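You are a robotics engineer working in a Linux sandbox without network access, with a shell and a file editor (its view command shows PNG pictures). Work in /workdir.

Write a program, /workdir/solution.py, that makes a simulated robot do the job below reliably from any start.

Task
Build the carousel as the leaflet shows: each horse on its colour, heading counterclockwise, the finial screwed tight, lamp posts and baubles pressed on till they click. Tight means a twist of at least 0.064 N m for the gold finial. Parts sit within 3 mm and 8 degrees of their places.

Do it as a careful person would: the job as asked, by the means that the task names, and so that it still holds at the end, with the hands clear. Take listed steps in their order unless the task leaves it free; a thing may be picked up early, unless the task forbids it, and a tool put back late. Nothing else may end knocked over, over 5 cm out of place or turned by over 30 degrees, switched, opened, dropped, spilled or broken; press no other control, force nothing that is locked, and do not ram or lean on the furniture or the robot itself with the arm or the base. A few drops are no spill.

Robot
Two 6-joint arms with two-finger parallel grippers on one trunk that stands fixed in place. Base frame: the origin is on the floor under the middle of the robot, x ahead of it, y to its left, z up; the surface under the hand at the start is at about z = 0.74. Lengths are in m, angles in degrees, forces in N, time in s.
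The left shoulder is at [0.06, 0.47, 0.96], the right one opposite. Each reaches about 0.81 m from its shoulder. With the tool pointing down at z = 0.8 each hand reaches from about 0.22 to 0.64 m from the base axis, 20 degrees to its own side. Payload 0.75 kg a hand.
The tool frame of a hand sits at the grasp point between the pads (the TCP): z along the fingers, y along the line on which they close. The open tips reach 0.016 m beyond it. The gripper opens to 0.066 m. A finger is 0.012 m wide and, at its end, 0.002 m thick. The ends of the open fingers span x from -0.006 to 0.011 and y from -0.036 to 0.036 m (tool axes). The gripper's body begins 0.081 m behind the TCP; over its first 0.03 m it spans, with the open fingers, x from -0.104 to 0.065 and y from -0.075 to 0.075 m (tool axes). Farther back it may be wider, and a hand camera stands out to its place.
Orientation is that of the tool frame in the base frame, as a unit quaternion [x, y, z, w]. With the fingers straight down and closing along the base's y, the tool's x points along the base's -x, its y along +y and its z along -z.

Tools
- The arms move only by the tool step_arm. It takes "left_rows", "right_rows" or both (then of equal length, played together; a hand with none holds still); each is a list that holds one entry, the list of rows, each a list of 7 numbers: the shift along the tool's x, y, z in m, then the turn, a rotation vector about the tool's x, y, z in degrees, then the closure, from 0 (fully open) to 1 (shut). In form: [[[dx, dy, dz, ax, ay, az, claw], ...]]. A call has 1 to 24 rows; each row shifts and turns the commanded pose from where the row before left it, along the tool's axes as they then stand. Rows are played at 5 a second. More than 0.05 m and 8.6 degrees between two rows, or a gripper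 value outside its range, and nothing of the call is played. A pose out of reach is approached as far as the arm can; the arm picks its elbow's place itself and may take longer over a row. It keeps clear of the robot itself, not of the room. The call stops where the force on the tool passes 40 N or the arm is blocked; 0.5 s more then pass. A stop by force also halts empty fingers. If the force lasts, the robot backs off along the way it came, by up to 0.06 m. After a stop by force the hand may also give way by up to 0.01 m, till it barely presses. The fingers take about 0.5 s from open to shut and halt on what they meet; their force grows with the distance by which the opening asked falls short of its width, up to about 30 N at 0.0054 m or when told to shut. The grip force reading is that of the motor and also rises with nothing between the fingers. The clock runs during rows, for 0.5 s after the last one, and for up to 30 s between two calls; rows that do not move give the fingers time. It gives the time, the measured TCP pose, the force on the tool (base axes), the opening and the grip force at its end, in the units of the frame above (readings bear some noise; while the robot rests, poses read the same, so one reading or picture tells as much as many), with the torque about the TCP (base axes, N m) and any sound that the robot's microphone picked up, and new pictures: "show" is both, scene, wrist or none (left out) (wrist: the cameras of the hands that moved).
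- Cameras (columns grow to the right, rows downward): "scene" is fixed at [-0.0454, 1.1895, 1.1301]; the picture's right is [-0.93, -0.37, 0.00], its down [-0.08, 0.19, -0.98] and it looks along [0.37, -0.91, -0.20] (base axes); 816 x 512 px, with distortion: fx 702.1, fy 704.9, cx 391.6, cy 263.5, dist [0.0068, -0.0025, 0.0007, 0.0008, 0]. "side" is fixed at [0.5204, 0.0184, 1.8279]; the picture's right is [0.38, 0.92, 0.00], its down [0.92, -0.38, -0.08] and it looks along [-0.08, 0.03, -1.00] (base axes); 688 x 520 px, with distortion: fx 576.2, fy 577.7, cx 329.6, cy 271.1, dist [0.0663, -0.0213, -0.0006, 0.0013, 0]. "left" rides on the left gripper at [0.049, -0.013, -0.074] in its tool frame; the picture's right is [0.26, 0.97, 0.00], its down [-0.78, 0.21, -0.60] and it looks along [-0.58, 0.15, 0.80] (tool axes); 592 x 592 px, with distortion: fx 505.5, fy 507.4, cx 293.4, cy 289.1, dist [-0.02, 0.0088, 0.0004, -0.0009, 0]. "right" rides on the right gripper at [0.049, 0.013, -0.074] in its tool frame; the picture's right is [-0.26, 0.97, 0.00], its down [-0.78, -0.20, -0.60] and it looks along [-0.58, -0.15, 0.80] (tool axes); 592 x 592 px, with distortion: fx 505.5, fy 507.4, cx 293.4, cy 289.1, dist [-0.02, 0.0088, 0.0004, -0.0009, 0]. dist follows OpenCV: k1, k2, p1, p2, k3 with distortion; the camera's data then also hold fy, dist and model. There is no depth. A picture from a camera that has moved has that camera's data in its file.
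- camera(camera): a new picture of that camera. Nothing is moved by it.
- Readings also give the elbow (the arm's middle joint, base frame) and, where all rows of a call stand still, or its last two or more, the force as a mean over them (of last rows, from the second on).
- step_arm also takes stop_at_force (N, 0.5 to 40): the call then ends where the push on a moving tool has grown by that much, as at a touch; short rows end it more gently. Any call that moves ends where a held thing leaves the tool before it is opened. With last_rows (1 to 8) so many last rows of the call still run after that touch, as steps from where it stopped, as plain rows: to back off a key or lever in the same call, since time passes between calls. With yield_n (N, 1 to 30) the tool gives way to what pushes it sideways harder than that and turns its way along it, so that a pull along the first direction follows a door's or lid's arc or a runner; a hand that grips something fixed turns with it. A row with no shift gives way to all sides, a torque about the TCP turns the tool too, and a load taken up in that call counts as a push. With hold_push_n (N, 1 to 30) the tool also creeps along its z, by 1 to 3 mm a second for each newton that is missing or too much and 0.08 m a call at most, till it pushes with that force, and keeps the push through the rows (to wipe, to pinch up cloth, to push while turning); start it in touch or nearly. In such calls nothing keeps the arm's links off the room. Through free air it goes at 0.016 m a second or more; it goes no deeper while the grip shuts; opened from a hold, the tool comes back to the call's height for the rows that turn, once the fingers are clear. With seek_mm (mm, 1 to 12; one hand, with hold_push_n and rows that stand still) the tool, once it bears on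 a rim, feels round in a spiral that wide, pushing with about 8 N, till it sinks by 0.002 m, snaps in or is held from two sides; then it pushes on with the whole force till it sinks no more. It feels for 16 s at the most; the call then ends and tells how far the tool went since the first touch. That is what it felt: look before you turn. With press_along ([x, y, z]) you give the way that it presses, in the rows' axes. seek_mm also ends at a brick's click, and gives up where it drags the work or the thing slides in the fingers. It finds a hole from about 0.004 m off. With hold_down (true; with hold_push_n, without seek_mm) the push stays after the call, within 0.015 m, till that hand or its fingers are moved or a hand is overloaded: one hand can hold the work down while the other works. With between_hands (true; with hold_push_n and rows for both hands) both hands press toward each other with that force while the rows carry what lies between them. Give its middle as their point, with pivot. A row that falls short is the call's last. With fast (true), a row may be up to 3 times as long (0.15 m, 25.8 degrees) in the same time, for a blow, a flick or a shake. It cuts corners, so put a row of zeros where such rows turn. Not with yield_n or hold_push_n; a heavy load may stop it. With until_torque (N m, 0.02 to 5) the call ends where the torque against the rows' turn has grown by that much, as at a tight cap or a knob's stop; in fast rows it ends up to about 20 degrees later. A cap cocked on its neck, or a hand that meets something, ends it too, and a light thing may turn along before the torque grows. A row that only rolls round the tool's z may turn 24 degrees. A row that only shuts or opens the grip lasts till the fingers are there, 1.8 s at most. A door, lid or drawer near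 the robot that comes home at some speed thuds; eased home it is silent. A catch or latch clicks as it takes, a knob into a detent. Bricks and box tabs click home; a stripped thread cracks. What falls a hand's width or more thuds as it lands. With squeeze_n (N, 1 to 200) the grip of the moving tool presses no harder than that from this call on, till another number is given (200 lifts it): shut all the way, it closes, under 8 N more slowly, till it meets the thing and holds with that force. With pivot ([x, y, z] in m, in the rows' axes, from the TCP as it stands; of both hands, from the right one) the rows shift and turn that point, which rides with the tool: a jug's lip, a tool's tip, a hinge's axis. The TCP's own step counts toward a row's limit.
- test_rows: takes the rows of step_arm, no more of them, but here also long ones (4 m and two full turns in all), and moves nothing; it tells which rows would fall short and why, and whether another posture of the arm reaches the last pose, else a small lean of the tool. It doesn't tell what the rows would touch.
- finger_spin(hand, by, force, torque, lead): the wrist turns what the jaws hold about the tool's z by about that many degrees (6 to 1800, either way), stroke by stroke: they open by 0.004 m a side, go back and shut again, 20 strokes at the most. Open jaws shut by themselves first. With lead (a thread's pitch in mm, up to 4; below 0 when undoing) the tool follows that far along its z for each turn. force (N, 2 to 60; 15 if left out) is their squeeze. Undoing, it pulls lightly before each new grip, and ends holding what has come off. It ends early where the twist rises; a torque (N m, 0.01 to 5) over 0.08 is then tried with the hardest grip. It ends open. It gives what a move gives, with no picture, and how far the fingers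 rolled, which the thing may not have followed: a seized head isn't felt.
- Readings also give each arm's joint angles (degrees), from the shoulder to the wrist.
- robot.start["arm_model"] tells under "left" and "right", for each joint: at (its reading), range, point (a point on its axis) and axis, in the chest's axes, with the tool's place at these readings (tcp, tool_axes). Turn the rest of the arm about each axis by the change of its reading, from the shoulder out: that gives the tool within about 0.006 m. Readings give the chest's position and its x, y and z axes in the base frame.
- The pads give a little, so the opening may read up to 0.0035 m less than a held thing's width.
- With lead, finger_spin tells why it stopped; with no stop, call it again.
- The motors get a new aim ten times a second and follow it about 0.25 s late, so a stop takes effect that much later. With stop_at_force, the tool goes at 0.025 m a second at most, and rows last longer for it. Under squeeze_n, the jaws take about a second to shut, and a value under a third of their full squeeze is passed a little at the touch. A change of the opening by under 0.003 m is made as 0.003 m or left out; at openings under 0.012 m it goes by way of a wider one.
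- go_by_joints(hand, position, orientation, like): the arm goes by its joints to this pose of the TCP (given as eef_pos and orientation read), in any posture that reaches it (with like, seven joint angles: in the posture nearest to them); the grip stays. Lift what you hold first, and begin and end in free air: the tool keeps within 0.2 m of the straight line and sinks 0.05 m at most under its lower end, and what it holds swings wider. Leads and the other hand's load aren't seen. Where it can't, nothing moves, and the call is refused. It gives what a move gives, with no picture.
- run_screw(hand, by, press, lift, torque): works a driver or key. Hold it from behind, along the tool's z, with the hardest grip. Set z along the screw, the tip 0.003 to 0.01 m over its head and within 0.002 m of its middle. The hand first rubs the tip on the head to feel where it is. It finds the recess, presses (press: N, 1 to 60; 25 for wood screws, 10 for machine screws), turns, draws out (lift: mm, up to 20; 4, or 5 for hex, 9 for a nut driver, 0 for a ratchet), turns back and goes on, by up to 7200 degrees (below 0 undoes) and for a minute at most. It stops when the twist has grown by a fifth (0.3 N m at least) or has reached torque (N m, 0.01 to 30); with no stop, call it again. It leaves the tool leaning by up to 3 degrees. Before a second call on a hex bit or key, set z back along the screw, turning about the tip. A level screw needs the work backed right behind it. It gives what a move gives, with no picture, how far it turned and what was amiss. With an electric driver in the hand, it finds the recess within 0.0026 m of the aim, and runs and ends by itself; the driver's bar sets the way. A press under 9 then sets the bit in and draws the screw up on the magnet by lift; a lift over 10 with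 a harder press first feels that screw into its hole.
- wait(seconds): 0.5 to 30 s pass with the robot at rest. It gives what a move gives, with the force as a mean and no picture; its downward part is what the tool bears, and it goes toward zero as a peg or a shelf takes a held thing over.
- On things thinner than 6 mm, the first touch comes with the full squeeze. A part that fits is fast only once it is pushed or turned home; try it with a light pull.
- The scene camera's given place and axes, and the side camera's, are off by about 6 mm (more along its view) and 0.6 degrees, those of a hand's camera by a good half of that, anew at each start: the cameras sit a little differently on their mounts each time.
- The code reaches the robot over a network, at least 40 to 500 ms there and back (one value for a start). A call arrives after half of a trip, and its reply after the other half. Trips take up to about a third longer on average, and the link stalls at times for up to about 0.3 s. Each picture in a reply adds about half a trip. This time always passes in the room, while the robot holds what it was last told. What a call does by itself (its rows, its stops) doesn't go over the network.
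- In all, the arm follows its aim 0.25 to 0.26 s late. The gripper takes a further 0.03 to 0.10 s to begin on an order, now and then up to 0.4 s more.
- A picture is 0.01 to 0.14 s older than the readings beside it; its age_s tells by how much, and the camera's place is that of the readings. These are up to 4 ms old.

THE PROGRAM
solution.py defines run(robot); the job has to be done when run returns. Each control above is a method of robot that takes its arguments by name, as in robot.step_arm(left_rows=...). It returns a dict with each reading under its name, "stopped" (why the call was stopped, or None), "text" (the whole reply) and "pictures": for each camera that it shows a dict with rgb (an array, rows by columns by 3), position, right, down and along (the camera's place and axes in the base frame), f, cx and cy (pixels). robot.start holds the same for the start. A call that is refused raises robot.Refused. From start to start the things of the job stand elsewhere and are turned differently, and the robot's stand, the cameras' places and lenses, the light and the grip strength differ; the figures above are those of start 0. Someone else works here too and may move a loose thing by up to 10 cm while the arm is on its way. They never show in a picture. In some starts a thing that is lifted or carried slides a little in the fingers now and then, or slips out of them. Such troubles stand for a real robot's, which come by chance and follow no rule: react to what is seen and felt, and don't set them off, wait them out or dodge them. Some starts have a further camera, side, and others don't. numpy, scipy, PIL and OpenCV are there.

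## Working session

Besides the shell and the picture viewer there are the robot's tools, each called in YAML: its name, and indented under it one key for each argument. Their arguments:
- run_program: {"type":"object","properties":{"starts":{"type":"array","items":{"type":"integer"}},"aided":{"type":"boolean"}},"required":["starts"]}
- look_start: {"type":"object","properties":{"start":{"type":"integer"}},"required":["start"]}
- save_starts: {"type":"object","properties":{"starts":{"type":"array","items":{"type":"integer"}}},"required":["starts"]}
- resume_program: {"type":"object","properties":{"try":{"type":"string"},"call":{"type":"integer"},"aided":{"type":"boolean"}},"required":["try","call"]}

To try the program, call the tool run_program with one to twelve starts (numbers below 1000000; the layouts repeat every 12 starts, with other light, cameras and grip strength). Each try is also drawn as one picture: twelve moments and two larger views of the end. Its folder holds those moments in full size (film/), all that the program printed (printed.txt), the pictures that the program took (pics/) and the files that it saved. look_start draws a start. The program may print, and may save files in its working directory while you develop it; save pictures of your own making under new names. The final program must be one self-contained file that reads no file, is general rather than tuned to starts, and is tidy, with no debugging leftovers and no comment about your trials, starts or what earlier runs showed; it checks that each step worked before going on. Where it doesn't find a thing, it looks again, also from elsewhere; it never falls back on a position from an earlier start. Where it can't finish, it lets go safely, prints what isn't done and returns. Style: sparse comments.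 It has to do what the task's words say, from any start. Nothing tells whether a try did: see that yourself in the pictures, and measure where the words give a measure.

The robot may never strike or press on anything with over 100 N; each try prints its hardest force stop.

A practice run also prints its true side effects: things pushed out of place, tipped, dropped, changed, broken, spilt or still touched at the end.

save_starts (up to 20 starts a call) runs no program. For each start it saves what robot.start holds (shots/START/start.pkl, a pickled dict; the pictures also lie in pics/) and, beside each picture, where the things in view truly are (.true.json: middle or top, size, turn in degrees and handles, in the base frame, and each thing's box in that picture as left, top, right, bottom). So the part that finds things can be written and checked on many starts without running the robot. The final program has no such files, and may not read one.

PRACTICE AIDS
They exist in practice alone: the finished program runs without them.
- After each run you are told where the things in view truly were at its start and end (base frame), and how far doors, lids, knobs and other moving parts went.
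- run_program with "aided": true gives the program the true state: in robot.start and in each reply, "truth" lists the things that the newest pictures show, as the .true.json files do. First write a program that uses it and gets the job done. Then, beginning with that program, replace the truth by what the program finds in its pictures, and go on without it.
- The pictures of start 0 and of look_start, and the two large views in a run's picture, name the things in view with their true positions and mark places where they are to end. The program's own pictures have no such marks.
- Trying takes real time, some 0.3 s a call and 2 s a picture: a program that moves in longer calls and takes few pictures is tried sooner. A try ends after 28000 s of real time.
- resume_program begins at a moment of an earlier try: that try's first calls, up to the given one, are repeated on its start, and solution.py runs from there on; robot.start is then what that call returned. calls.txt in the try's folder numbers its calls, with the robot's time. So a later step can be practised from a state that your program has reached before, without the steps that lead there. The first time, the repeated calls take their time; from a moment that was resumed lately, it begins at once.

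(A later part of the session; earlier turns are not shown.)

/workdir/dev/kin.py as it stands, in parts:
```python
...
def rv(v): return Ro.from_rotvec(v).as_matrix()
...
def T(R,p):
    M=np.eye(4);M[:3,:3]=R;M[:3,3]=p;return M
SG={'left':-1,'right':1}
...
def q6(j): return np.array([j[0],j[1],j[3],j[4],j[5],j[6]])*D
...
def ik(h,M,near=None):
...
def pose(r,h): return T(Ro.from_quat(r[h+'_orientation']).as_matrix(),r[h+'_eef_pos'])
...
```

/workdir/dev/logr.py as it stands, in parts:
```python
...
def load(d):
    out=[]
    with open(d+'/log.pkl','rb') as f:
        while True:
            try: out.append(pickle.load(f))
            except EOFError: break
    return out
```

```bash
cd /workdir; cat src/10_core.py; cat src/20_shapes.py
```

```text
"""Builds the toy carousel with both arms.

All poses are 4x4 matrices in the deck frame: origin in the middle of the carousel's deck, z up,
x toward the wind-up key. A part's own frame has its origin under its foot and z along its axis.
"""
import itertools

import cv2
import numpy as np
from scipy.spatial import cKDTree
from scipy.spatial.transform import Rotation

DEG = np.pi / 180
MM = 1e-3
X, Y, Z = 0, 1, 2
norm = np.linalg.norm
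inv = np.linalg.inv


class Trouble(Exception):
    """A step did not work out; the hands are safe and it may be tried again."""


# ---------------------------------------------------------------- geometry

def turn(axis, angle):
    angle = np.asarray(angle, float)
    m = np.tile(np.eye(4), angle.shape + (1, 1))
    i, j = (axis + 1) % 3, (axis + 2) % 3
    m[..., i, i] = m[..., j, j] = np.cos(angle)
    m[..., j, i] = np.sin(angle)
    m[..., i, j] = -np.sin(angle)
    return m


def shift(x=0.0, y=0.0, z=0.0):
    p = np.stack(np.broadcast_arrays(x, y, z), -1)
    m = np.tile(np.eye(4), p.shape[:-1] + (1, 1))
    m[..., :3, 3] = p
    return m


def frame(rotation, position):
    m = shift(*position)
    m[:3, :3] = rotation
    return m


def twist(v):
    """The pose of a shift v[:3] and a rotation vector v[3:]."""
    return frame(Rotation.from_rotvec(v[3:]).as_matrix(), v[:3])


def untwist(m):
    return np.r_[m[:3, 3], Rotation.from_matrix(m[:3, :3]).as_rotvec()]


def nudged(m, v):
    """The pose m shifted by v[:3] and turned about its own origin by v[3:], both in outer axes."""
    return frame(Rotation.from_rotvec(v[3:]).as_matrix() @ m[:3, :3], m[:3, 3] + v[:3])


def gap(a, b):
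    """The nudge that takes pose a to pose b."""
    return np.r_[b[:3, 3] - a[:3, 3], Rotation.from_matrix(b[:3, :3] @ a[:3, :3].T).as_rotvec()]


def apply(m, points):
    return np.asarray(points) @ np.swapaxes(m[..., :3, :3], -1, -2) + m[..., None, :3, 3]


def unit(v):
    return v / (norm(v, axis=-1, keepdims=True) + 1e-12)


def wrap(angle, period=2 * np.pi):
    return (angle + period / 2) % period - period / 2


def between(a, b):
    """The shortest rotation vector that takes direction a to direction b."""
    axis = np.cross(a, b)
    return unit(axis) * np.arctan2(norm(axis), np.dot(a, b))


def combos(*ranges):
    return np.array(list(itertools.product(*ranges)), float).T


# ---------------------------------------------------------------- shapes (given in mm)

WOOD, GREY, GOLD, WHITE, PURPLE, TEAL, PINK, BLACK, OTHER, HOLE = range(10)
TABLE_Z, TRAY_Z = -50 * MM, -38 * MM
TRAY_LOW, TRAY_HIGH = np.array([-105, -325]) * MM, np.array([122, 325]) * MM
DECK_RADIUS = 80 * MM
PATCHES = (PURPLE, WHITE, PINK, TEAL)


def placed(m, faces):
    return [(apply(m, corners), colour) for corners, colour in faces]


def lathe(profile, sides=24):
    """Faces of a turned body. Rows are (radius, height[, colours of the band that ends there])."""
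    a = np.arange(sides + 1) * 2 * np.pi / sides
    rings = [np.c_[r * np.cos(a), r * np.sin(a), np.full(sides + 1, z)] for r, z, *_ in profile]
    faces, colours = [], None
    for row, low, high in zip(profile[1:], rings, rings[1:]):
        colours = row[2:] or colours
        for k in range(sides):
            faces.append((np.array([low[k], low[k + 1], high[k + 1], high[k]]), colours[k * len(colours) // sides]))
    return faces


def decal(outline, z, colour):
    return [(np.c_[outline, np.full(len(outline), z)], colour)]


def hull(low, high, colour):
    """Faces of the body between two counterclockwise convex outlines."""
    low, high = np.array(low, float), np.array(high, float)
    walls = [np.array([low[k - 1], low[k], high[k], high[k - 1]]) for k in range(len(low))]
    return [(corners, colour) for corners in walls + [low[::-1], high]]


def prism(outline, z0, z1, colour):
    return hull(decal(outline, z0, colour)[0][0], decal(outline, z1, colour)[0][0], colour)


def oblong(x0, x1, y0, y1):
    return [(x0, y0), (x1, y0), (x1, y1), (x0, y1)]


def square(half):
    return oblong(-half, half, -half, half)


def disc(radius, sides=16):
    a = np.arange(sides) * 2 * np.pi / sides
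    return radius * np.c_[np.cos(a), np.sin(a)]


def slab(outline, y0, y1, colour):
    """A side outline (x, z) drawn out along y."""
    return placed(turn(X, np.pi / 2), prism(outline, -y1, -y0, colour))


class Shape:
    """A triangle mesh with its edges and an even sprinkle of surface points."""

    def __init__(self, faces, spacing=3.0):
        fans = [((c[0], c[k], c[k + 1]), colour) for c, colour in faces for k in range(1, len(c) - 1)]
        corners = np.array([f[0] for f in fans]) * MM
        across = np.cross(corners[:, 1] - corners[:, 0], corners[:, 2] - corners[:, 0])
        real = norm(across, axis=1) > 1e-10
        self.corners, self.normals = corners[real], unit(across[real])
        self.colours = np.array([f[1] for f in fans])[real]
        users = {}
        for index, triangle in enumerate(np.round(self.corners, 6)):
            for k in range(3):
                users.setdefault(tuple(sorted((tuple(triangle[k - 1]), tuple(triangle[k])))), []).append(index)
        self.edges = np.array(list(users))
        self.sides = np.array([(u[0], u[-1]) for u in users.values()])
        a, b = self.sides.T
        self.creased = (self.normals[a] * self.normals[b]).sum(1) < 0.6
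        self.marked = (a == b) | (self.colours[a] != self.colours[b])
        area = norm(across[real], axis=1) / 2
        rng = np.random.default_rng(0)
        count = int(6 * area.sum() / (spacing * MM) ** 2) + 300
        owner = rng.choice(len(area), count, p=area / area.sum())
        points = (rng.dirichlet(np.ones(3), count)[:, :, None] * self.corners[owner]).sum(1)
        keep = np.unique(np.floor(points / (spacing * MM)), axis=0, return_index=True)[1]
        keep = rng.permutation(keep)
        self.points, self.owner = points[keep], owner[keep]
        self.vertices = np.unique(np.round(self.corners.reshape(-1, 3), 6), axis=0)
        self.middle = (self.vertices.min(0) + self.vertices.max(0)) / 2
        self.radius = norm(self.vertices - self.middle, axis=1).max()


def post_shape():
    return Shape(lathe([(0, 0), (2.2, 0, HOLE), (7, 0, GOLD), (7, 8), (2.2, 12), (2.2, 28.5), (6.8, 29, WHITE),
                        (6.8, 40), (7, 40.1, GOLD), (7, 41), (0, 46)]), 2)


def bauble_shape():
    return Shape(lathe([(0, 0), (2.2, 0, HOLE), (6.8, 0, PURPLE), (6.8, 9.8), (8, 14), (6.9, 18), (4, 20.9),
                        (0, 22)]), 2)


def finial_shape():
    return Shape(lathe([(0, 0), (2.5, 0, HOLE), (12, 0, GOLD), (12, 13), (4.5, 16), (7.8, 21), (8, 24), (4, 29),
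                        (0.8, 35), (0, 35)]), 2)


def column_shape(colour):
    faces = prism(square(8), 0, 8, colour) + lathe(
        [(0, 8), (17, 8, colour), (17, 10.5), (17.2, 10.6, GOLD), (17.2, 13.5), (17, 13.6, colour), (17, 44.5),
         (17.2, 44.6, GOLD), (17.2, 47.5), (17, 47.6, colour), (17, 50), (0, 50)], 32)
    if colour == TEAL:
        return Shape(faces + decal(square(8.4), 50.05, HOLE))
    return Shape(faces + lathe([(3, 50), (3, 103, GOLD), (2, 104), (0, 104)], 12), 2.5)


def horse_shape(colour):
    faces = prism(oblong(-8, 8, -5, 5), 0, 10, GOLD)
    faces += lathe([(2, 10), (2, 44, GOLD)], 10) + lathe([(2, 58), (2, 88, GOLD), (0, 88)], 10)
    faces += slab([(-15, 44), (12, 44), (13.5, 50), (5, 57), (-14, 57), (-17, 52)], -6, 6, colour)
    faces += slab([(5, 56), (13.5, 49), (17.5, 64), (16.5, 70), (13, 72.5)], -6, 6, colour)
    faces += slab([(16, 64), (24, 60), (25.5, 62.5), (18, 70.5), (15, 70)], -6, 6, colour)
    faces += slab(oblong(-6, 4.5, 50, 58), -6.5, 6.5, GOLD)
    faces += slab([(4, 58), (6, 57), (12.5, 70), (10.5, 71.5), (6, 66)], -2, 2, GOLD)
    faces += slab([(-24, 45), (-17, 53), (-17, 56), (-22, 55.5), (-24.5, 52)], -2, 2, GOLD)
    for y0, y1 in ((-6, -2), (2, 6)):
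        faces += slab([(-20, 31), (-13, 38), (-10, 45), (-15.5, 46), (-22, 33)], y0, y1, colour)
        faces += slab([(9.5, 44), (15, 38), (19.5, 38.5), (13, 47)], y0, y1, colour)
        faces += slab([(12, 32), (15, 30), (19.5, 38.5), (15, 39)], y0, y1, colour)
    return Shape(faces, 2.5)


def canopy_shape():
    stripes = (WHITE, PINK) * 8
    faces = lathe([(0, 0), (72, 0, OTHER), (72, 7, *stripes), (72.5, 7.1, GOLD), (72.5, 9), (70.5, 10),
                   (15, 30, *stripes), (15, 46, WHITE), (3.5, 46), (0, 46, HOLE)], 48)
    for k in range(4):
        faces += placed(turn(Z, k * 90 * DEG) @ shift(50), lathe(
            [(7.5, 14), (7.5, 22, WHITE), (1.7, 22), (1.7, 27, GOLD), (0, 27)], 12))
    return Shape(faces, 3.5)


def deck_shape():
    faces = lathe([(80, -38), (80, -33, GOLD), (80, -5, OTHER), (80, 0, GOLD), (0, 0, WOOD)], 64)
    faces += decal(square(8.4), 0.05, HOLE) + prism(oblong(80, 100, -11, 11), -26, -12, OTHER)
    for k, colour in enumerate(PATCHES):
        faces += placed(turn(Z, k * 90 * DEG), decal([(60, -16), (60, 16), (48, 27), (36, 16), (36, -16)], 0.03, colour)
                        + decal(oblong(42.65, 53.35, -8.35, 8.35), 0.06, HOLE)
                        + placed(shift(48, 48), lathe([(1.7, 0), (1.7, 5, GOLD), (0, 5)], 8)))
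    return Shape(faces, 4)


def tray_shape():
    (x0, y0), (x1, y1) = TRAY_LOW / MM, TRAY_HIGH / MM
    faces = decal(oblong(x0, x1, y0, y1), -38, GREY) + prism(oblong(x0, x1, y0, y1), -50, -38, OTHER)[:4]
    for x in (5, -60):
        faces += decal(oblong(x - 8.4, x + 8.4, -303.4, -286.6), -37.95, HOLE)
        for y in (-140, -225):
            faces += decal(oblong(x - 5.35, x + 5.35, y - 8.35, y + 8.35), -37.95, HOLE)
    return Shape(faces, 30)


def finger_shape():
    sections = [(16, -3.5, 8.5, 0, 2), (-20, -13, 15, 4, 17), (-50, -25, 27, 7.5, 26), (-72, -20, 20, 8, 27)]
    rings = [np.c_[oblong(*s[1:]), np.full(4, s[0])] for s in sections]
    return Shape([face for high, low in zip(rings, rings[1:]) for face in hull(low, high, BLACK)], 4)
```

```bash
cd /workdir; cat src/30_vision.py; cat dev/lib.py dev/oldviews.py dev/kin.py dev/logr.py mont.py
```

```text
# ---------------------------------------------------------------- pictures

# Colour, then middle and spread of log(r/g), log(b/g) and log brightness, with the tray as neutral grey.
SHADES = np.array([
    (WOOD, 0.2, -0.3, 0.3, 0.05, 0.08, 0.4),
    (GREY, 0, 0, -0.1, 0.05, 0.06, 0.25),
    (GOLD, 0.35, -1.0, 0, 0.15, 0.35, 0.45),
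    (WHITE, 0.03, -0.1, 0.55, 0.04, 0.07, 0.2),
    (PURPLE, 0.45, 0.7, 0, 0.15, 0.25, 0.5),
    (TEAL, -0.8, -0.1, 0, 0.35, 0.1, 0.5),
    (PINK, 0.7, 0.25, 0.2, 0.25, 0.12, 0.5),
    (BLACK, 0, 0, -1.3, 0.15, 0.2, 0.4),
])
WOOD_TINT = np.array([0.45, 0.27, 0.0])


def cast(origin, rays, scene):
    """For each ray: distance, colour and index of the first of the scene's (shape, pose) pairs that it meets."""
    far = np.full(len(rays), np.inf)
    colour, which = np.full(len(rays), -1), np.full(len(rays), -1)
    for index, (shape, pose) in enumerate(scene):
        eye, own = (origin - pose[:3, 3]) @ pose[:3, :3], rays @ pose[:3, :3]
        near = np.flatnonzero(norm(np.cross(own, shape.middle - eye), axis=1) < shape.radius)
        corners = shape.corners - eye
        front = (corners[:, 0] * shape.normals).sum(1) * np.sign(np.linalg.det(pose)) ** 2 < -1e-9
        if not len(near) or not front.any():
            continue
        a, b, c = corners[front].transpose(1, 0, 2)
        volume = (a * np.cross(b, c)).sum(1, keepdims=True)
        u, v, w = (np.float32(own[near]) @ np.float32(np.cross(p, q) / volume).T for p, q in ((b, c), (c, a), (a, b)))
        closeness = np.where(np.minimum(np.minimum(u, v), w) >= -1e-4, u + v + w, 0)
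        first = closeness.argmax(1)
        distance = 1 / (closeness[np.arange(len(near)), first] + 1e-9)
        nearer = distance < np.minimum(far[near], 10)
        hit = near[nearer]
        far[hit], colour[hit], which[hit] = distance[nearer], shape.colours[front][first[nearer]], index
    return far, colour, which


def ground(points):
    """Height of the table or the tray under these points."""
    xy = np.asarray(points)[..., :2]
    return np.where(((xy > TRAY_LOW) & (xy < TRAY_HIGH)).all(-1), TRAY_Z, TABLE_Z)


class View:
    """One picture, freed of distortion, with the pose of its camera."""

    def __init__(self, picture):
        self.focal = np.array([picture["f"], picture.get("fy", picture["f"])])
        self.centre = np.array([picture["cx"], picture["cy"]])
        lens = np.array([[self.focal[0], 0, self.centre[0]], [0, self.focal[1], self.centre[1]], [0, 0, 1]])
        self.rgb = cv2.undistort(picture["rgb"], lens, np.array(picture.get("dist", np.zeros(5)), float))
        self.size = np.array(self.rgb.shape[1::-1])
        u, _, vt = np.linalg.svd(np.c_[picture["right"], picture["down"], picture["along"]])
        self.read = frame(u @ vt, picture["position"])
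        self.pose = self.read
        self.odds = None
        self.screens = []

    def project(self, points):
        local = (points - self.pose[:3, 3]) @ self.pose[:3, :3]
        return local[..., :2] / np.maximum(local[..., 2:], 1e-3) * self.focal + self.centre

    def rays(self, pixels):
        flat = (np.asarray(pixels, float) - self.centre) / self.focal
        return unit(np.concatenate([flat, np.ones(flat.shape[:-1] + (1,))], -1)) @ self.pose[:3, :3].T

    def on_level(self, pixels, z):
        rays = self.rays(pixels)
        return self.pose[:3, 3] + rays * (z - self.pose[2, 3]) / np.minimum(rays[..., 2:], -1e-3)

    def holds(self, pixels, margin=2):
        return ((pixels > margin) & (pixels < self.size - 1 - margin)).all(-1)

    def white_point(self):
        """Log colour of the tray in this picture's light, judged from the tray and table in view."""
        pixels = combos(range(8, self.size[0], 10), range(8, self.size[1], 10)).T.astype(int)
        shade = np.log(self.rgb[pixels[:, 1], pixels[:, 0]] + 6.0)
        points = self.on_level(pixels, TRAY_Z)
        bare = (np.abs(points[:, :2] - (-0.05, 0)) < (0.24, 0.55)).all(1) & (shade.max(1) > 4.2)
        warmth = shade[:, 0] - shade[:, 2]
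        tray = bare & (ground(points) == TRAY_Z) & (warmth < 0.25) & (norm(points[:, :2], axis=1) > 0.1)
        table = bare & (ground(points) == TABLE_Z) & (warmth > 0.25) & (shade[:, 0] < np.log(256))
        votes = np.r_[shade[tray], shade[table] - WOOD_TINT]
        return np.median(votes, 0) if len(votes) > 150 else None

    def features(self, white):
        shade = np.log(cv2.GaussianBlur(np.float32(self.rgb), (0, 0), 0.8) + 6) - np.float32(white)
        return np.dstack([shade[..., 0] - shade[..., 1], shade[..., 2] - shade[..., 1], shade.max(2)])

    def classify(self, white):
        features = self.features(white)
        odds = np.zeros((OTHER + 1,) + features.shape[:2], np.float32)
        for colour, *row in np.float32(SHADES):
            spread = np.array(row[3:])
            off = (((features - np.array(row[:3])) / spread) ** 2).sum(2)
            odds[int(colour)] += (1 + off / 8) ** -5.5 / spread.prod()
        odds[OTHER] += 0.3
        self.odds = np.uint8(255 * odds / odds.sum(0))

    def share(self, pixels, colours):
        """How surely each pixel has the given colour."""
        u, v = np.moveaxis(np.clip(np.round(pixels), 0, self.size - 1).astype(int), -1, 0)
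        return self.odds[np.minimum(colours, OTHER), v, u] / 255

    def outline(self, shape, pose, others=(), pitch=5):
        """Points on the visible edges of a shape: place, picture normal and the colours behind and ahead."""
        eye = self.pose[:3, 3]
        facing = (((eye - pose[:3, 3]) @ pose[:3, :3] - shape.corners[:, 0]) * shape.normals).sum(1) > 0
        a, b = facing[shape.sides.T]
        ends = apply(pose, shape.edges[(a != b) | (a & shape.marked)].reshape(-1, 3)).reshape(-1, 2, 3)
        ends = ends[((ends - eye) @ self.pose[:3, 2] > 0.01).any(1)]
        reach = np.maximum(norm(ends.mean(1) - eye, axis=1), 0.03)
        across = norm(np.cross(ends[:, 1] - ends[:, 0], unit(ends.mean(1) - eye)), axis=1)
        marks = np.r_[0, np.cumsum(across / reach * self.focal[0])]
        along = np.arange(pitch / 2, marks[-1], max(pitch, marks[-1] / 700))
        edge = np.searchsorted(marks, along) - 1
        step = ends[edge, 1] - ends[edge, 0]
        points = ends[edge, 0] + step * ((along - marks[edge]) / np.diff(marks)[edge])[:, None]
        pixels = self.project(points)
        tangents = unit(self.project(points + unit(step) * 1e-4) - pixels)
        normals = tangents[:, ::-1] * (1, -1)
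        inside = self.holds(pixels, 5)
        points, pixels, normals = points[inside], pixels[inside], normals[inside]
        scene = [(shape, pose), *others, *self.screens]
        rays = self.rays(np.r_[pixels - 1.2 * normals, pixels + 1.2 * normals])
        far, colour, which = (v.reshape(2, -1) for v in cast(eye, rays, scene))
        depth = norm(points - eye, axis=1)
        own = (which == 0) & (np.abs(far - depth) < 0.004 + 0.012 * depth)
        clear = (far > depth - 0.002) | own
        keep = own.any(0) & clear.all(0) & (colour[0] != colour[1])
        colour = np.where((which == 0) | (colour == colour[::-1]), colour, -1)
        keep &= ((colour >= 0) & (colour != OTHER)).any(0)
        return points[keep], normals[keep], colour[:, keep]

    def match(self, points, normals, colours, reach):
        """Looks along each normal for the edge; gives its pixel and a weight from 0 to 1."""
        steps = np.arange(-reach - 4, reach + 4.1)
        pixels = self.project(points)
        line = pixels[:, None] + normals[:, None] * steps[:, None]
        aside = normals[:, None, ::-1] * (1, -1)
        profile = np.log(6 + sum(cv2.remap(self.rgb, np.float32(line + k * aside), None, cv2.INTER_LINEAR)
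                                 / 3 for k in (-1.2, 0, 1.2)))
        linear = np.exp(profile)
        slope = linear[:, 2:] - linear[:, :-2]
        slope = norm(slope, axis=2) + norm(slope - slope.mean(2, keepdims=True), axis=2)
        strength = slope[:, 3:-3]

        def sides(values):
            n = len(steps) - 8
            return ((values[:, 1:1 + n] + values[:, 2:2 + n]) / 2, (values[:, 6:6 + n] + values[:, 7:7 + n]) / 2)

        fit = np.zeros_like(strength)
        light = sides(profile.mean(2))
        for side, colour in enumerate(colours):
            found = sides(self.share(line, np.maximum(colour, 0)[:, None]))
            contrast = np.where((colour == HOLE)[:, None], np.clip(3 * (light[1 - side] - light[side]), 0, 1),
                                found[side] * (1 - found[1 - side]))
            fit = np.maximum(fit, contrast * ((colour >= 0) & (colour != OTHER))[:, None])
        dark = np.maximum(*sides(self.share(line, BLACK))) * ~np.isin(colours, (BLACK, HOLE, OTHER)).any(0)[:, None]
        peak = (strength >= slope[:, 2:-4]) & (strength > slope[:, 4:-2]) & self.holds(line[:, 4:-4])
        merit = peak * (0.08 + 0.92 * fit) * (1 - 0.9 * dark) * np.minimum(strength / 25, 1)
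        best = (merit * np.sqrt(strength) * np.exp(-0.7 * (steps[4:-4] / reach) ** 2)).argmax(1)
        rows = np.arange(len(points))
        before, top, after = (slope[rows, best + 3 + k] for k in (-1, 0, 1))
        offset = steps[best + 4] + np.clip(0.5 * (before - after) / (before - 2 * top + after - 1e-6), -1, 1)
        return pixels + normals * offset[:, None], merit[rows, best]

    def slopes(self, points, normals, about):
        """How far each point moves along its picture normal per nudge of its body about a point."""
        local = (points - self.pose[:3, 3]) @ self.pose[:3, :3]
        pull = normals * self.focal / local[:, 2:]
        pull = np.c_[pull, -(pull * local[:, :2]).sum(1) / local[:, 2]] @ self.pose[:3, :3].T
        return np.c_[pull, np.cross(points - about, pull)]

    def evidence(self, shape, pose, others, reach, about, pitch=5):
        """Normal equations for a nudge of the shape, and how many of its edge points were seen and met."""
        points, normals, colours = self.outline(shape, pose, others, pitch)
        if len(points) < 4:
            return np.zeros((0, 6)), np.zeros(0), np.zeros(0)
        found, weight = self.match(points, normals, colours, reach)
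        return self.slopes(points, normals, about), ((found - self.project(points)) * normals).sum(1), weight


def solve(slopes, offsets, weights, stiffness, pull, reach):
    """Robust least squares for a nudge; the prior has this stiffness and wants the nudge `pull`."""
    nudge, noise = np.zeros(6), max(0.5, reach / 5)
    for scale in (4, 2.5, 1.5, 1):
        w = weights / (1 + ((offsets - slopes @ nudge) / (noise * scale)) ** 2) ** 2 / noise ** 2 / 4
        firmness = slopes.T @ (w[:, None] * slopes) + stiffness
        nudge = np.linalg.solve(firmness, slopes.T @ (w * offsets) + stiffness @ pull)
    return nudge, firmness


def fit_shape(shape, pose, views, prior, others=(), reaches=(8, 5, 3, 2)):
    """Fits a pose to the edges in the views. prior(pose) gives a stiffness and the nudge that it wants.

    Returns the pose, the share of edge points that were met, their number, and the pose's stiffness."""
    for reach in reaches:
        about = apply(pose, shape.middle[None])[0]
        slopes, offsets, weights = (np.concatenate(v) for v in zip(*(
            view.evidence(shape, pose, others, reach, about) for view in views)))
        nudge, firmness = solve(slopes, offsets, weights, *prior(pose), reach)
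        pose = shift(*about) @ twist(nudge) @ shift(*-about) @ pose
    met = np.minimum(2 * weights, 1) / (1 + ((offsets - slopes @ nudge) / 1.2) ** 4)
    return pose, met.sum() / (len(met) + 3), len(met), firmness

import glob,sys,pickle,json,time
sys.path.insert(0,'/workdir'); sys.path.insert(0,'/workdir/dev')
from mont import mont
from logr import load
for _f in sorted(glob.glob('/workdir/src/[0-9]*.py')): exec(compile(open(_f).read(),_f,'exec'))
np.set_printoptions(suppress=True,linewidth=200,precision=2)
COLS=[(200,160,100),(120,120,120),(255,200,0),(255,255,255),(150,0,255),(0,200,160),(255,90,150),(0,0,0),(0,0,255),(60,30,0)]
def labelimg(v): return np.uint8(COLS)[v.odds.argmax(0)]
def overlay(v,items,others=(),size=400,crop=True,reach=3,rot=True,pad=12):
    P=[]
    for sh,po in items:
        p,n,c=v.outline(sh,po,others,3)
        if len(p): f,w=v.match(p,n,c,reach); P.append((v.project(p),f,w))
    if not P: return np.zeros((size,size,3),np.uint8)
    uv,f,w=(np.concatenate(a) for a in zip(*P))
    if crop: c=(uv.min(0)+uv.max(0))/2; r=(uv.max(0)-uv.min(0)).max()/2+pad
    else: c=(v.size-1)/2; r=v.size.max()/2
    s=size/2/r*(-1 if rot else 1); A=np.array([[s,0,size/2-s*c[0]],[0,s,size/2-s*c[1]]])
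    im=cv2.warpAffine(v.rgb,A,(size,size),flags=cv2.INTER_CUBIC)[...,::-1].copy()
    for a,b,ww in zip(uv,f,w):
        good=ww>.3 and norm(a-b)<1.2
        cv2.circle(im,tuple(np.round((A@[*a,1])*16).astype(int)),16,(0,255,0) if good else (0,0,255),-1,cv2.LINE_AA,4)
    return im
from lib import *
import calarm,kin
def old(run,d):
    A={h:calarm.CA(d,h) for h in kin.SG}; out=[]
    for l in load(f'../runs/{run}_start{d}')[1:]:
        for h,p in l[2].get('pictures',{}).items():
            v=View(p); v.h=h; v.r=l[2]; v.q=kin.ik(h,v.read@inv(calarm.MNT[h]),kin.q6(l[2][h+'_joint angles'])); v.tool=A[h].tool(v.q); v.pose=v.tool@A[h].M; v.O=np.array([.525,calarm.Y0[d],.79]); v.start=d; out.append(v)
    return out
import numpy as np
from scipy.spatial.transform import Rotation as Ro
D=np.pi/180
def rv(v): return Ro.from_rotvec(v).as_matrix()
def Rz(a): c,s=np.cos(a),np.sin(a); return np.array([[c,-s,0],[s,c,0],[0,0,1.]])
def Ry(a): c,s=np.cos(a),np.sin(a); return np.array([[c,0,s],[0,1.,0],[-s,0,c]])
def Rx(a): c,s=np.cos(a),np.sin(a); return np.array([[1.,0,0],[0,c,-s],[0,s,c]])
def T(R,p):
    M=np.eye(4);M[:3,:3]=R;M[:3,3]=p;return M
SG={'left':-1,'right':1}
def sh(h): return np.array([0.06,-0.47*SG[h],0.96])
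L1=np.hypot(.3,.06);A1=np.arctan2(.06,.3);L2=.3;L3=.1997
def q6(j): return np.array([j[0],j[1],j[3],j[4],j[5],j[6]])*D
def q7(q): q=np.asarray(q)/D; return [q[0],q[1],0.0,q[2],q[3],q[4],q[5]]
def fk(h,q,full=False):
    s=SG[h]; R1=Rz(s*q[0]); R2=R1@Ry(q[1]); e=sh(h)+R2@np.array([.06,0,.3])
    R3=R2@Ry(q[2]); w=e+R3[:,2]*L2; R4=R3@Rz(s*q[3]); R5=R4@Ry(q[4]); R6=R5@Rz(s*q[5])
    p=w+R6[:,2]*L3
    if full:
        ax=np.array([[0,0,s],R1[:,1],R1[:,1],s*R3[:,2],R4[:,1],s*R5[:,2]]); pt=np.array([sh(h),sh(h),e,w,w,w])
        J=np.vstack([np.cross(ax,p-pt).T,ax.T])
        return T(R6,p),J,e,w
    return T(R6,p)
def ik(h,M,near=None):
    s=SG[h]; w=M[:3,3]-M[:3,2]*L3-sh(h); d=np.linalg.norm(w)
    if d>L1+L2-1e-6: return None
    a=np.arctan2(w[1],w[0]); el=np.arctan2(np.hypot(w[0],w[1]),w[2])
    b=np.arccos((L1*L1+d*d-L2*L2)/(2*L1*d)); c=np.arccos((L2*L2+d*d-L1*L1)/(2*L2*d))
    q2=el-b-A1; q3=el+c-q2
    R=(Rz(a)@Ry(q2+q3)).T@M[:3,:3]
    out=[]
    for f in (1,-1):
        q5=f*np.arccos(np.clip(R[2,2],-1,1)); q4=np.arctan2(f*R[1,2],f*R[0,2]); q6_=np.arctan2(f*R[2,1],-f*R[2,0])
        out.append(np.array([s*a,q2,q3,s*q4,q5,s*q6_]))
    if near is None: return out[0]
    return min(out,key=lambda q:np.abs(q-near).sum())
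def tool(az,lean,roll=0.0):
    return Rz(az*D)@Ry(np.pi-lean*D)@Rz(roll*D)
def pose(r,h): return T(Ro.from_quat(r[h+'_orientation']).as_matrix(),r[h+'_eef_pos'])
def lookat(h,eye,at,spin=0):
    # tool pose with the camera at eye looking at `at`
    s=SG[h]
    al=np.array([-.58,-.15*s,.80]);al/=np.linalg.norm(al)
    d=np.array(at,float)-eye;d/=np.linalg.norm(d)
    R0=tool(np.arctan2(*(np.array(eye)-sh(h))[1::-1])/D,20)@Rz(spin*D)
    a=R0@al; ax=np.cross(a,d); R=rv(ax/np.linalg.norm(ax)*np.arccos(a@d))@R0
    return T(R,np.array(eye)-R@np.array([.049,.013*s,-.074]))
import pickle,time
class Log:
    def __init__(s,robot):
        s._r=robot; s.Refused=robot.Refused; s.start=robot.start; s._f=open('log.pkl','wb'); s.n=0
        pickle.dump(('start',{},robot.start,time.time()),s._f); s._f.flush()
    def __getattr__(s,name):
        f=getattr(s._r,name)
        def g(**k):
            s.n+=1
            r=f(**k); pickle.dump((name,k,r,time.time()),s._f); s._f.flush(); return r
        return g
def load(d):
    out=[]
    with open(d+'/log.pkl','rb') as f:
        while True:
            try: out.append(pickle.load(f))
            except EOFError: break
    return out
import sys,cv2,numpy as np
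def mont(files,out,cols=3,scale=1.0,rot=False,labels=None):
    ims=[cv2.imread(f) if isinstance(f,str) else f for f in files]
    if rot: ims=[i[::-1,::-1].copy() for i in ims]
    if scale!=1: ims=[cv2.resize(i,None,fx=scale,fy=scale,interpolation=cv2.INTER_CUBIC if scale>1 else cv2.INTER_AREA) for i in ims]
    H=max(i.shape[0] for i in ims);W=max(i.shape[1] for i in ims)
    cols=min(cols,len(ims))
    rows=(len(ims)+cols-1)//cols
    m=np.zeros((rows*H,cols*W,3),np.uint8)
    for k,i in enumerate(ims):
        y,x=k//cols*H,k%cols*W
        m[y:y+i.shape[0],x:x+i.shape[1]]=i
        lab=labels[k] if labels else (files[k].split('/')[-1][:-4] if isinstance(files[k],str) else str(k))
        cv2.putText(m,lab,(x+4,y+16),0,0.5,(0,0,0),3);cv2.putText(m,lab,(x+4,y+16),0,0.5,(0,255,255),1)
    cv2.imwrite(out,m)
if __name__=='__main__':
    import argparse
    a=argparse.ArgumentParser();a.add_argument('f',nargs='+');a.add_argument('-o',default='v/m.png');a.add_argument('-c',type=int,default=3);a.add_argument('-s',type=float,default=1);a.add_argument('-r',action='store_true')
    a=a.parse_args();mont(a.f,a.o,a.c,a.s,a.r)
```

View /workdir/start0/pics/000_scene.png

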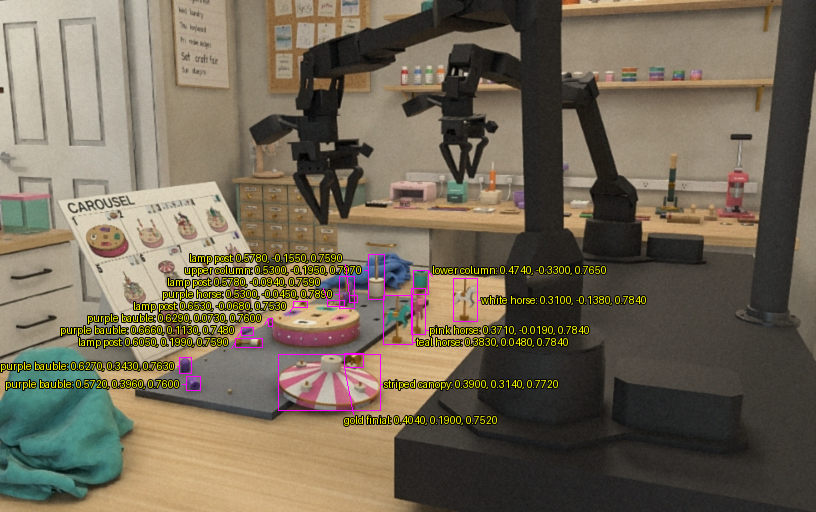

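View /workdir/start0/pics/000_side.png

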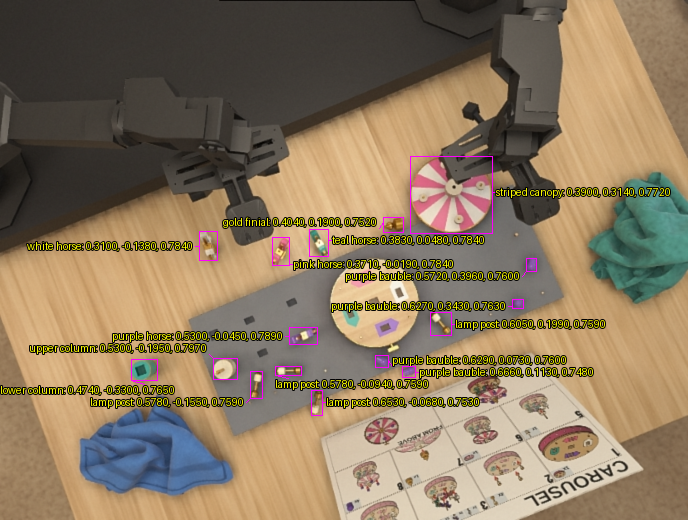

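```bash
cd /workdir; cat dev/calarm.py; cat dev/deck0.py; cat solution.py; ls shots/0 shots/0/pics; cat shots/0/pics/*side.true.json | head -80
```

```text
from kin import *
import pickle
CAL,MNT=pickle.load(open('/workdir/dev/calx.pkl','rb'))
Y0={'0':.1,'4':0,'1':-.1}
class CA:
    def __init__(s,start,h):
        s.h=h; x=s.x=CAL[start,h]; s.B=T(np.eye(3),[-.525,-Y0[start],-.79])@T(rv([*x[15:17],0]),sh(h)+x[12:15])@T(np.eye(3),-sh(h)); s.M=MNT[h]@T(rv(x[9:12]),x[6:9])
    def tool(s,q): return s.B@fk(s.h,q+s.x[:6])
    def ik(s,M,near=None):
        q=ik(s.h,np.linalg.inv(s.B)@M,near); return None if q is None else q-s.x[:6]
    def qpic(s,v,r): return ik(s.h,v.T0@np.linalg.inv(MNT[s.h]),q6(r[s.h+'_joint angles']))
    def q(s,r): return ik(s.h,pose(r,s.h),q6(r[s.h+'_joint angles']))
from vis0 import *
from logr import load
import pickle
from scipy.optimize import least_squares
from scipy.ndimage import map_coordinates as mc
G0=np.array([.048,.012,.016,.016,.027,.0055,.0085,.0085,.080])
def edges(g):
    r,w,b,f,t,sw,sl,c,R=g; E=[]
    for k in range(4):
        M=Rz(k*np.pi/2)
        for poly in ([(r+w,-b),(r+w,f),(r,t),(r-w,f),(r-w,-b)],[(r+sw,-sl),(r+sw,sl),(r-sw,sl),(r-sw,-sl)]):
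            P=np.c_[poly,np.zeros(len(poly))]@M.T
            for a,b_ in zip(P,np.roll(P,-1,0)):
                for u in np.linspace(.2,.8,5): E.append(np.r_[a+(b_-a)*u,(b_-a)/np.linalg.norm(b_-a)])
        for u in np.linspace(-.6,.6,5): E.append(np.r_[M@[c,u*c,0],M@[0,1,0]])
    return np.array(E)
def classes(rgb):
    f=cv2.GaussianBlur(rgb,(0,0),1.5).astype(np.float32)+4; r,g,b=f[...,0],f[...,1],f[...,2]
    return [(b>1.2*g)&(r>1.15*g)&(b>.9*r), None,(r>1.45*g)&(b>1.0*g)&(r>1.25*b),(g>1.25*r)]
def measure(v,P,Tn,R):
    uv=v.proj(P); t=v.proj(P+Tn*1e-4)-uv; t/=np.linalg.norm(t,axis=1,keepdims=True); n=np.c_[t[:,1],-t[:,0]]
    s=np.arange(-R-1,R+1.1,.5); xy=(uv[:,None]+n[:,None]*s[None,:,None]).astype(np.float32)
    if not hasattr(v,'f'): v.f=cv2.GaussianBlur(v.rgb.astype(np.float32),(0,0),.7)
    pr=sum(cv2.remap(v.f,xy[...,0]+np.float32(k*t[:,0,None]),xy[...,1]+np.float32(k*t[:,1,None]),cv2.INTER_LINEAR,borderValue=(np.nan,)*3) for k in (-1,0,1))/3
    g=np.linalg.norm(pr[:,2:]-pr[:,:-2],axis=2); g=np.nan_to_num(g); s=s[1:-1]
    w=g*np.exp(-.5*(s/R*1.2)**2); pk=np.zeros_like(g,bool); pk[:,1:-1]=(g[:,1:-1]>=g[:,2:])&(g[:,1:-1]>g[:,:-2])
    i=np.clip((w*pk).argmax(1),1,len(s)-2); k=np.arange(len(P)); a,b,c=g[k,i-1],g[k,i],g[k,i+1]
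    d=s[i]+.25*(a-c)/(a-2*b+c-1e-9); ok=(b>8)&pk[k,i]&(np.nanmin(pr.max(2),1)>45)
    return uv+n*d[:,None],n,ok
def upd(M,x): return T(rv(x[3:])@M[:3,:3],M[:3,3]+x[:3])
def fitview(v,C):
    cl=classes(v.rgb); pts=[];maps=[]
    for k in (0,2,3):
        q=np.array([(.048+a,b,0) for a in (-.009,.009) for b in (-.012,0,.012)]+[(.048,.016,0),(.048,-.012,0)])@Rz(k*np.pi/2).T+C
        o=np.array([(.048+a,b,0) for a in (-.018,.018) for b in (-.012,0,.012)]+[(.048,.033,0),(.048,-.022,0)])@Rz(k*np.pi/2).T+C
        pts.append((q,o,cv2.GaussianBlur(cl[k].astype(np.float32),(0,0),2)))
    best=(-1,)
    for ro in np.arange(-8,9,2):
        M=T(v.T0[:3,:3]@Rz(ro*D),v.T0[:3,3]); acc=0
        du,dv=np.meshgrid(np.arange(-90,91,3),np.arange(-90,91,3))
        for q,o,m in pts:
            for X,sg in ((q,1),(o,-1)):
                uv=v.proj(X,M); acc=acc+sg*mc(m,[uv[:,1,None,None]+dv,uv[:,0,None,None]+du],order=0).sum(0)
        i=np.unravel_index(acc.argmax(),acc.shape)
        if acc[i]>best[0]: best=(acc[i],M,du[i],dv[i])
    _,M,du,dv=best; v.T=T(M[:3,:3]@rv([dv/507,-du/505,0]),M[:3,3])
    E=edges(G0)
    for R in (10,8,6,4,3,2,2):
        m,n,ok=measure(v,E[:,:3]+C,E[:,3:],R)
        r=least_squares(lambda x:np.r_[((v.proj(E[ok,:3]+C,upd(v.T,x))-m[ok])*n[ok]).sum(1),x[:3]*100*(R>4)],np.zeros(6),loss='cauchy',f_scale=R/5,x_scale=.01)
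        v.T=upd(v.T,r.x)
    return m,n,ok,np.mean(np.abs(r.fun[:-3])<.7)*ok.mean(),np.median(np.abs(r.fun))
if __name__=='__main__':
    out=[]
    for d,y0 in (('0',.1),('4',0),('1',-.1)):
        C=np.array([.525,y0,.782])
        for name,k,r,_ in load('../runs/004_start'+d)[1:]:
            for h,p in r.get('pictures',{}).items():
                v=View(p); m,n,ok,fr,med=fitview(v,C)
                e=Ro.from_matrix(v.T[:3,:3]@v.T0[:3,:3].T).as_rotvec()/D
                if len(out)%6==0: print(d,h,round(fr,2),round(med,2),np.round((v.T-v.T0)[:3,3]*1000,1),np.round(e,2))
                out.append(dict(start=d,h=h,C=C,T=v.T,T0=v.T0,K=v.K,m=m,n=n,ok=ok,fr=fr,r={a:b for a,b in r.items() if a not in('pictures','truth')},rgb=v.rgb))
    pickle.dump(out,open('cal004.pkl','wb')); print(np.sort([o['fr'] for o in out]).round(2)[:30])
import sys; sys.path.insert(0,'/workdir/dev')
from calarm import *
from logr import Log
def run(robot):
    robot=Log(robot); th=robot.start['truth']
    st={-0.045:'0',-0.145:'4',-0.245:'1'}[[t for t in th if t['name']=='purple horse'][0]['centre'][1]]
    A={h:CA(st,h) for h in SG}; O=np.array([.525,Y0[st],.79])
    def goq(h,q):
        M=fk(h,q)
        try: robot.go_by_joints(hand=h,position=list(M[:3,3]),orientation=list(Ro.from_matrix(M[:3,:3]).as_quat()),like=q7(q)); return True
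        except robot.Refused as e: print('refused',e); return False
    def go(h,M):
        M=M.copy(); M[:3,3]-=O; q=A[h].ik(M)
        if q is None: print('unreach',M[:3,3]); return False
        return goq(h,q-np.array([0,1,.5,0,.3,0])*D)
    def pic(h,c=0,n=1): return robot.step_arm(**{h+'_rows':[[[0]*6+[c]]*n]},show='wrist')
    def park(h): go(h,T(tool(0,0),[0.33,-0.5*SG[h],1.05]))
    def close(h,P,az,lean,back,up,roll=0):
        R=tool(az,lean,roll); P=np.array(P); d=Rz(az*D)[:,0]
        p=P-d*back+[0,0,up]
        go(h,T(R,p+[0,0,.1])); go(h,T(R,p)); pic(h); go(h,T(R,p+[0,0,.1]))
    park('left'); park('right')
    for eye,rolls in (([.36,-.17,1.10],(0,.8)),([.46,-.20,1.08],(0,))):
        go('right',lookat('right',np.array(eye),[.455,.045,.93]))
        for c in rolls:
            for roll in range(-165,166,30) if c==0 else range(150,-151,-60):
                go('left',T(tool(-25,60,roll),[.55,.0,.90])); robot.step_arm(left_rows=[[[0]*6+[c]]*2],right_rows=[[[0]*7]*2],show='wrist')
shots/0:
pics
start.pkl

shots/0/pics:
000_left.json
000_left.png
000_left.true.json
000_right.json
000_right.png
000_right.true.json
000_scene.json
000_scene.png
000_scene.true.json
000_side.json
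000_side.png
000_side.true.json
{"time_s": 0.0, "things": [{"name": "pink horse", "centre": [0.371, -0.019, 0.784], "size": [0.043, 0.013, 0.088], "yaw": 127.0, "tilt": 0, "foot_top_z": [0.74, 0.828], "box": [272, 237, 289, 265]}, {"name": "teal horse", "centre": [0.383, 0.048, 0.784], "size": [0.043, 0.013, 0.088], "yaw": -172.0, "tilt": 0, "foot_top_z": [0.74, 0.828], "box": [309, 229, 328, 256]}, {"name": "purple horse", "centre": [0.53, -0.045, 0.789], "size": [0.043, 0.013, 0.088], "yaw": -90.0, "tilt": 0, "foot_top_z": [0.745, 0.833], "box": [289, 327, 317, 344]}, {"name": "white horse", "centre": [0.31, -0.138, 0.784], "size": [0.043, 0.013, 0.088], "yaw": 173.0, "tilt": 0, "foot_top_z": [0.74, 0.828], "box": [199, 231, 217, 260]}, {"name": "lower column", "centre": [0.474, -0.33, 0.765], "size": [0.034, 0.034, 0.05], "yaw": -93.0, "tilt": 0, "foot_top_z": [0.74, 0.79], "box": [131, 359, 157, 380]}, {"name": "upper column", "centre": [0.53, -0.195, 0.797], "size": [0.034, 0.034, 0.104], "yaw": -90.0, "tilt": 0, "foot_top_z": [0.745, 0.849], "box": [213, 358, 237, 379]}, {"name": "striped canopy", "centre": [0.39, 0.314, 0.772], "size": [0.145, 0.145, 0.046], "yaw": -11.0, "tilt": 7, "foot_top_z": [0.739, 0.805], "box": [410, 156, 492, 233]}, {"name": "lamp post", "centre": [0.653, -0.068, 0.753], "size": [0.014, 0.014, 0.046], "yaw": -6.0, "tilt": 112, "foot_top_z": [0.737, 0.769], "box": [311, 390, 322, 415]}, {"name": "lamp post", "centre": [0.578, -0.094, 0.759], "size": [0.014, 0.014, 0.046], "yaw": -20.0, "tilt": 90, "foot_top_z": [0.751, 0.768], "box": [275, 366, 301, 375]}, {"name": "lamp post", "centre": [0.605, 0.199, 0.759], "size": [0.014, 0.014, 0.046], "yaw": -74.0, "tilt": 90, "foot_top_z": [0.751, 0.767], "box": [430, 312, 451, 335]}, {"name": "lamp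 post", "centre": [0.578, -0.155, 0.759], "size": [0.014, 0.014, 0.046], "yaw": 57.0, "tilt": 90, "foot_top_z": [0.751, 0.767], "box": [250, 371, 262, 398]}, {"name": "gold finial", "centre": [0.404, 0.19, 0.752], "size": [0.024, 0.024, 0.035], "yaw": 78.0, "tilt": 86, "foot_top_z": [0.739, 0.766], "box": [383, 217, 403, 232]}, {"name": "purple bauble", "centre": [0.572, 0.396, 0.76], "size": [0.016, 0.016, 0.022], "yaw": 142.0, "tilt": 83, "foot_top_z": [0.75, 0.769], "box": [526, 258, 536, 271]}, {"name": "purple bauble", "centre": [0.627, 0.343, 0.763], "size": [0.016, 0.016, 0.022], "yaw": -90.0, "tilt": 0, "foot_top_z": [0.752, 0.774], "box": [512, 299, 523, 308]}, {"name": "purple bauble", "centre": [0.629, 0.073, 0.76], "size": [0.016, 0.016, 0.022], "yaw": -143.0, "tilt": 83, "foot_top_z": [0.75, 0.769], "box": [375, 355, 388, 367]}, {"name": "purple bauble", "centre": [0.666, 0.113, 0.748], "size": [0.016, 0.016, 0.022], "yaw": -91.0, "tilt": 83, "foot_top_z": [0.738, 0.757], "box": [402, 366, 415, 377]}]}
```

```bash
cd /workdir/dev; cat > fr1.py <<'EOF'
from kin import *
from logr import load
np.set_printoptions(suppress=True,linewidth=200,precision=2)
L=load('../runs/004_start0')
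import pprint; pprint.pprint(L[0][2]['arm_model']['right'],width=200,compact=True)
aim={}
n=0
for name,k,r,t in L[1:]:
    if name=='go_by_joints':
        aim[k['hand']]=T(Ro.from_quat(k['orientation']).as_matrix(),k['position'])
    elif name=='step_arm':
        for h in SG:
            if h+'_rows' in k:
                rows=k[h+'_rows'][0]
                for row in rows: aim[h]=aim[h]@T(rv(np.array(row[3:6])*D),row[:3])
                if np.abs(np.array(rows)[:,:6]).sum()>0:
                    q=ik(h,pose(r,h),q6(r[h+'_joint angles'])); qa=ik(h,aim[h],q)
                    print(h,len(rows),round(r['time_s'],1),'cmd',qa/D,'e',(q-qa)/D,'p',pose(r,h)[:3,3]*1000,'F',r[h+'_contact_force'])
print(L[-1][2]['text'])
EOF
python3 fr1.py | cut -c1-220 | head -90
```

```text
{'at': [62.87, 31.5, 0.0, 46.92, 0.11, 103.0, 62.31],
 'axis': [[0.0, 0.0, 1.0], [-0.89, 0.4561, 0.0], [0.0, 0.0, 0.0], [-0.89, 0.4561, 0.0], [0.4468, 0.8718, 0.2008], [-0.8901, 0.4557, 0.0018], [-0.0129, -0.0212, -0.9997]],
 'point': [[0.06, -0.47, -0.0481], [0.06, -0.47, 0.0], [0.06, -0.47, 0.0], [0.1546, -0.2853, 0.2247], [0.244, -0.1109, 0.2648], [0.2887, -0.0238, 0.2849], [0.2873, -0.026, 0.1802]],
 'range': [[-175.0, 175.0], [-104.0, 70.0], [0.0, 0.0], [2.0, 178.0], [-175.0, 175.0], [-105.0, 126.0], [-175.0, 175.0]],
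 'slides': [False, False, False, False, False, False, False],
 'tcp': [0.2862, -0.028, 0.0852],
 'tool_axes': [[-0.9999, -0.0092, 0.0123], [-0.0094, 0.9997, -0.0211], [-0.0121, -0.0212, -0.9997]]}
right 2 122.7 cmd [ 71.39  62.54  23.88 -46.08  94.6  -36.16] e [-0.1   2.15  0.78  0.14 -0.06  0.05] p [382.4  35.9 898.8] F [7.2, 18.5, -1.8]
right 2 123.7 cmd [ 71.32  61.26  26.24 -46.02  93.8  -35.42] e [-0.03  2.47 -0.1   0.22  0.22 -0.31] p [382.   35.3 900.7] F [5.9, 18.3, -1.9]
right 2 124.8 cmd [ 71.25  60.15  28.27 -45.98  93.11 -34.81] e [ 0.02  2.55 -0.2   0.19  0.23 -0.37] p [381.8  33.9 901.4] F [6.6, 19.4, -1.5]
right 2 125.8 cmd [ 71.18  59.15  30.09 -45.95  92.49 -34.28] e [ 0.12  2.51 -0.05  0.2   0.23 -0.23] p [381.   32.4 901.9] F [6.3, 19.1, 0.0]
right 2 127.0 cmd [ 71.1   58.22  31.74 -45.94  91.94 -33.8 ] e [ 0.18  2.3   0.27  0.17  0.03 -0.21] p [380.7  31.  903.3] F [6.7, 19.7, -0.8]
right 2 128.1 cmd [ 71.03  57.36  33.26 -45.92  91.42 -33.38] e [ 0.3   1.83  1.15  0.02 -0.27  0.11] p [379.9  28.9 904.9] F [6.4, 20.0, -1.3]
right 2 129.1 cmd [ 71.1   58.22  31.74 -45.94  91.94 -33.8 ] e [ 0.19  0.77  1.1   0.2  -0.09  0.35] p [380.4  30.7 914.5] F [-5.1, -15.9, -0.4]
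right 2 130.1 cmd [ 71.18  59.15  30.09 -45.95  92.49 -34.28] e [0.12 0.85 0.68 0.22 0.2  0.29] p [380.8  32.2 915. ] F [-5.6, -17.2, -0.7]
right 2 131.2 cmd [ 71.25  60.15  28.27 -45.98  93.11 -34.81] e [0.06 0.98 0.5  0.31 0.16 0.22] p [381.2  34.2 913.5] F [-5.9, -17.4, -1.0]
right 2 132.3 cmd [ 71.32  61.26  26.24 -46.02  93.8  -35.42] e [-0.05  1.18 -0.18  0.45  0.52 -0.12] p [381.7  35.7 913.7] F [-4.9, -17.2, -1.3]
right 2 133.4 cmd [ 71.39  62.54  23.88 -46.08  94.6  -36.16] e [-0.08  1.5  -0.65  0.38  0.78 -0.22] p [381.8  37.2 912.1] F [-5.4, -14.3, -0.5]
right 2 134.4 cmd [ 71.46  64.09  20.95 -46.17  95.6  -37.1 ] e [-0.11  0.81  0.78  0.37  0.17  0.39] p [382.   38.4 911.1] F [-3.5, -12.9, 0.3]
right 2 135.5 cmd [ 71.53  66.36  16.59 -46.34  97.1  -38.58] e [-0.06  1.37 -0.88  0.45  0.71 -0.29] p [381.3  41.6 912.6] F [-2.7, -9.3, 2.2]Traceback (most recent call last):
  File "/workdir/dev/fr1.py", line 18, in <module>
    print(h,len(rows),round(r['time_s'],1),'cmd',qa/D,'e',(q-qa)/D,'p',pose(r,h)[:3,3]*1000,'F',r[h+'_contact_force'])
                                                 ~~^~
TypeError: unsupported operand type(s) for /: 'NoneType' and 'float'
```

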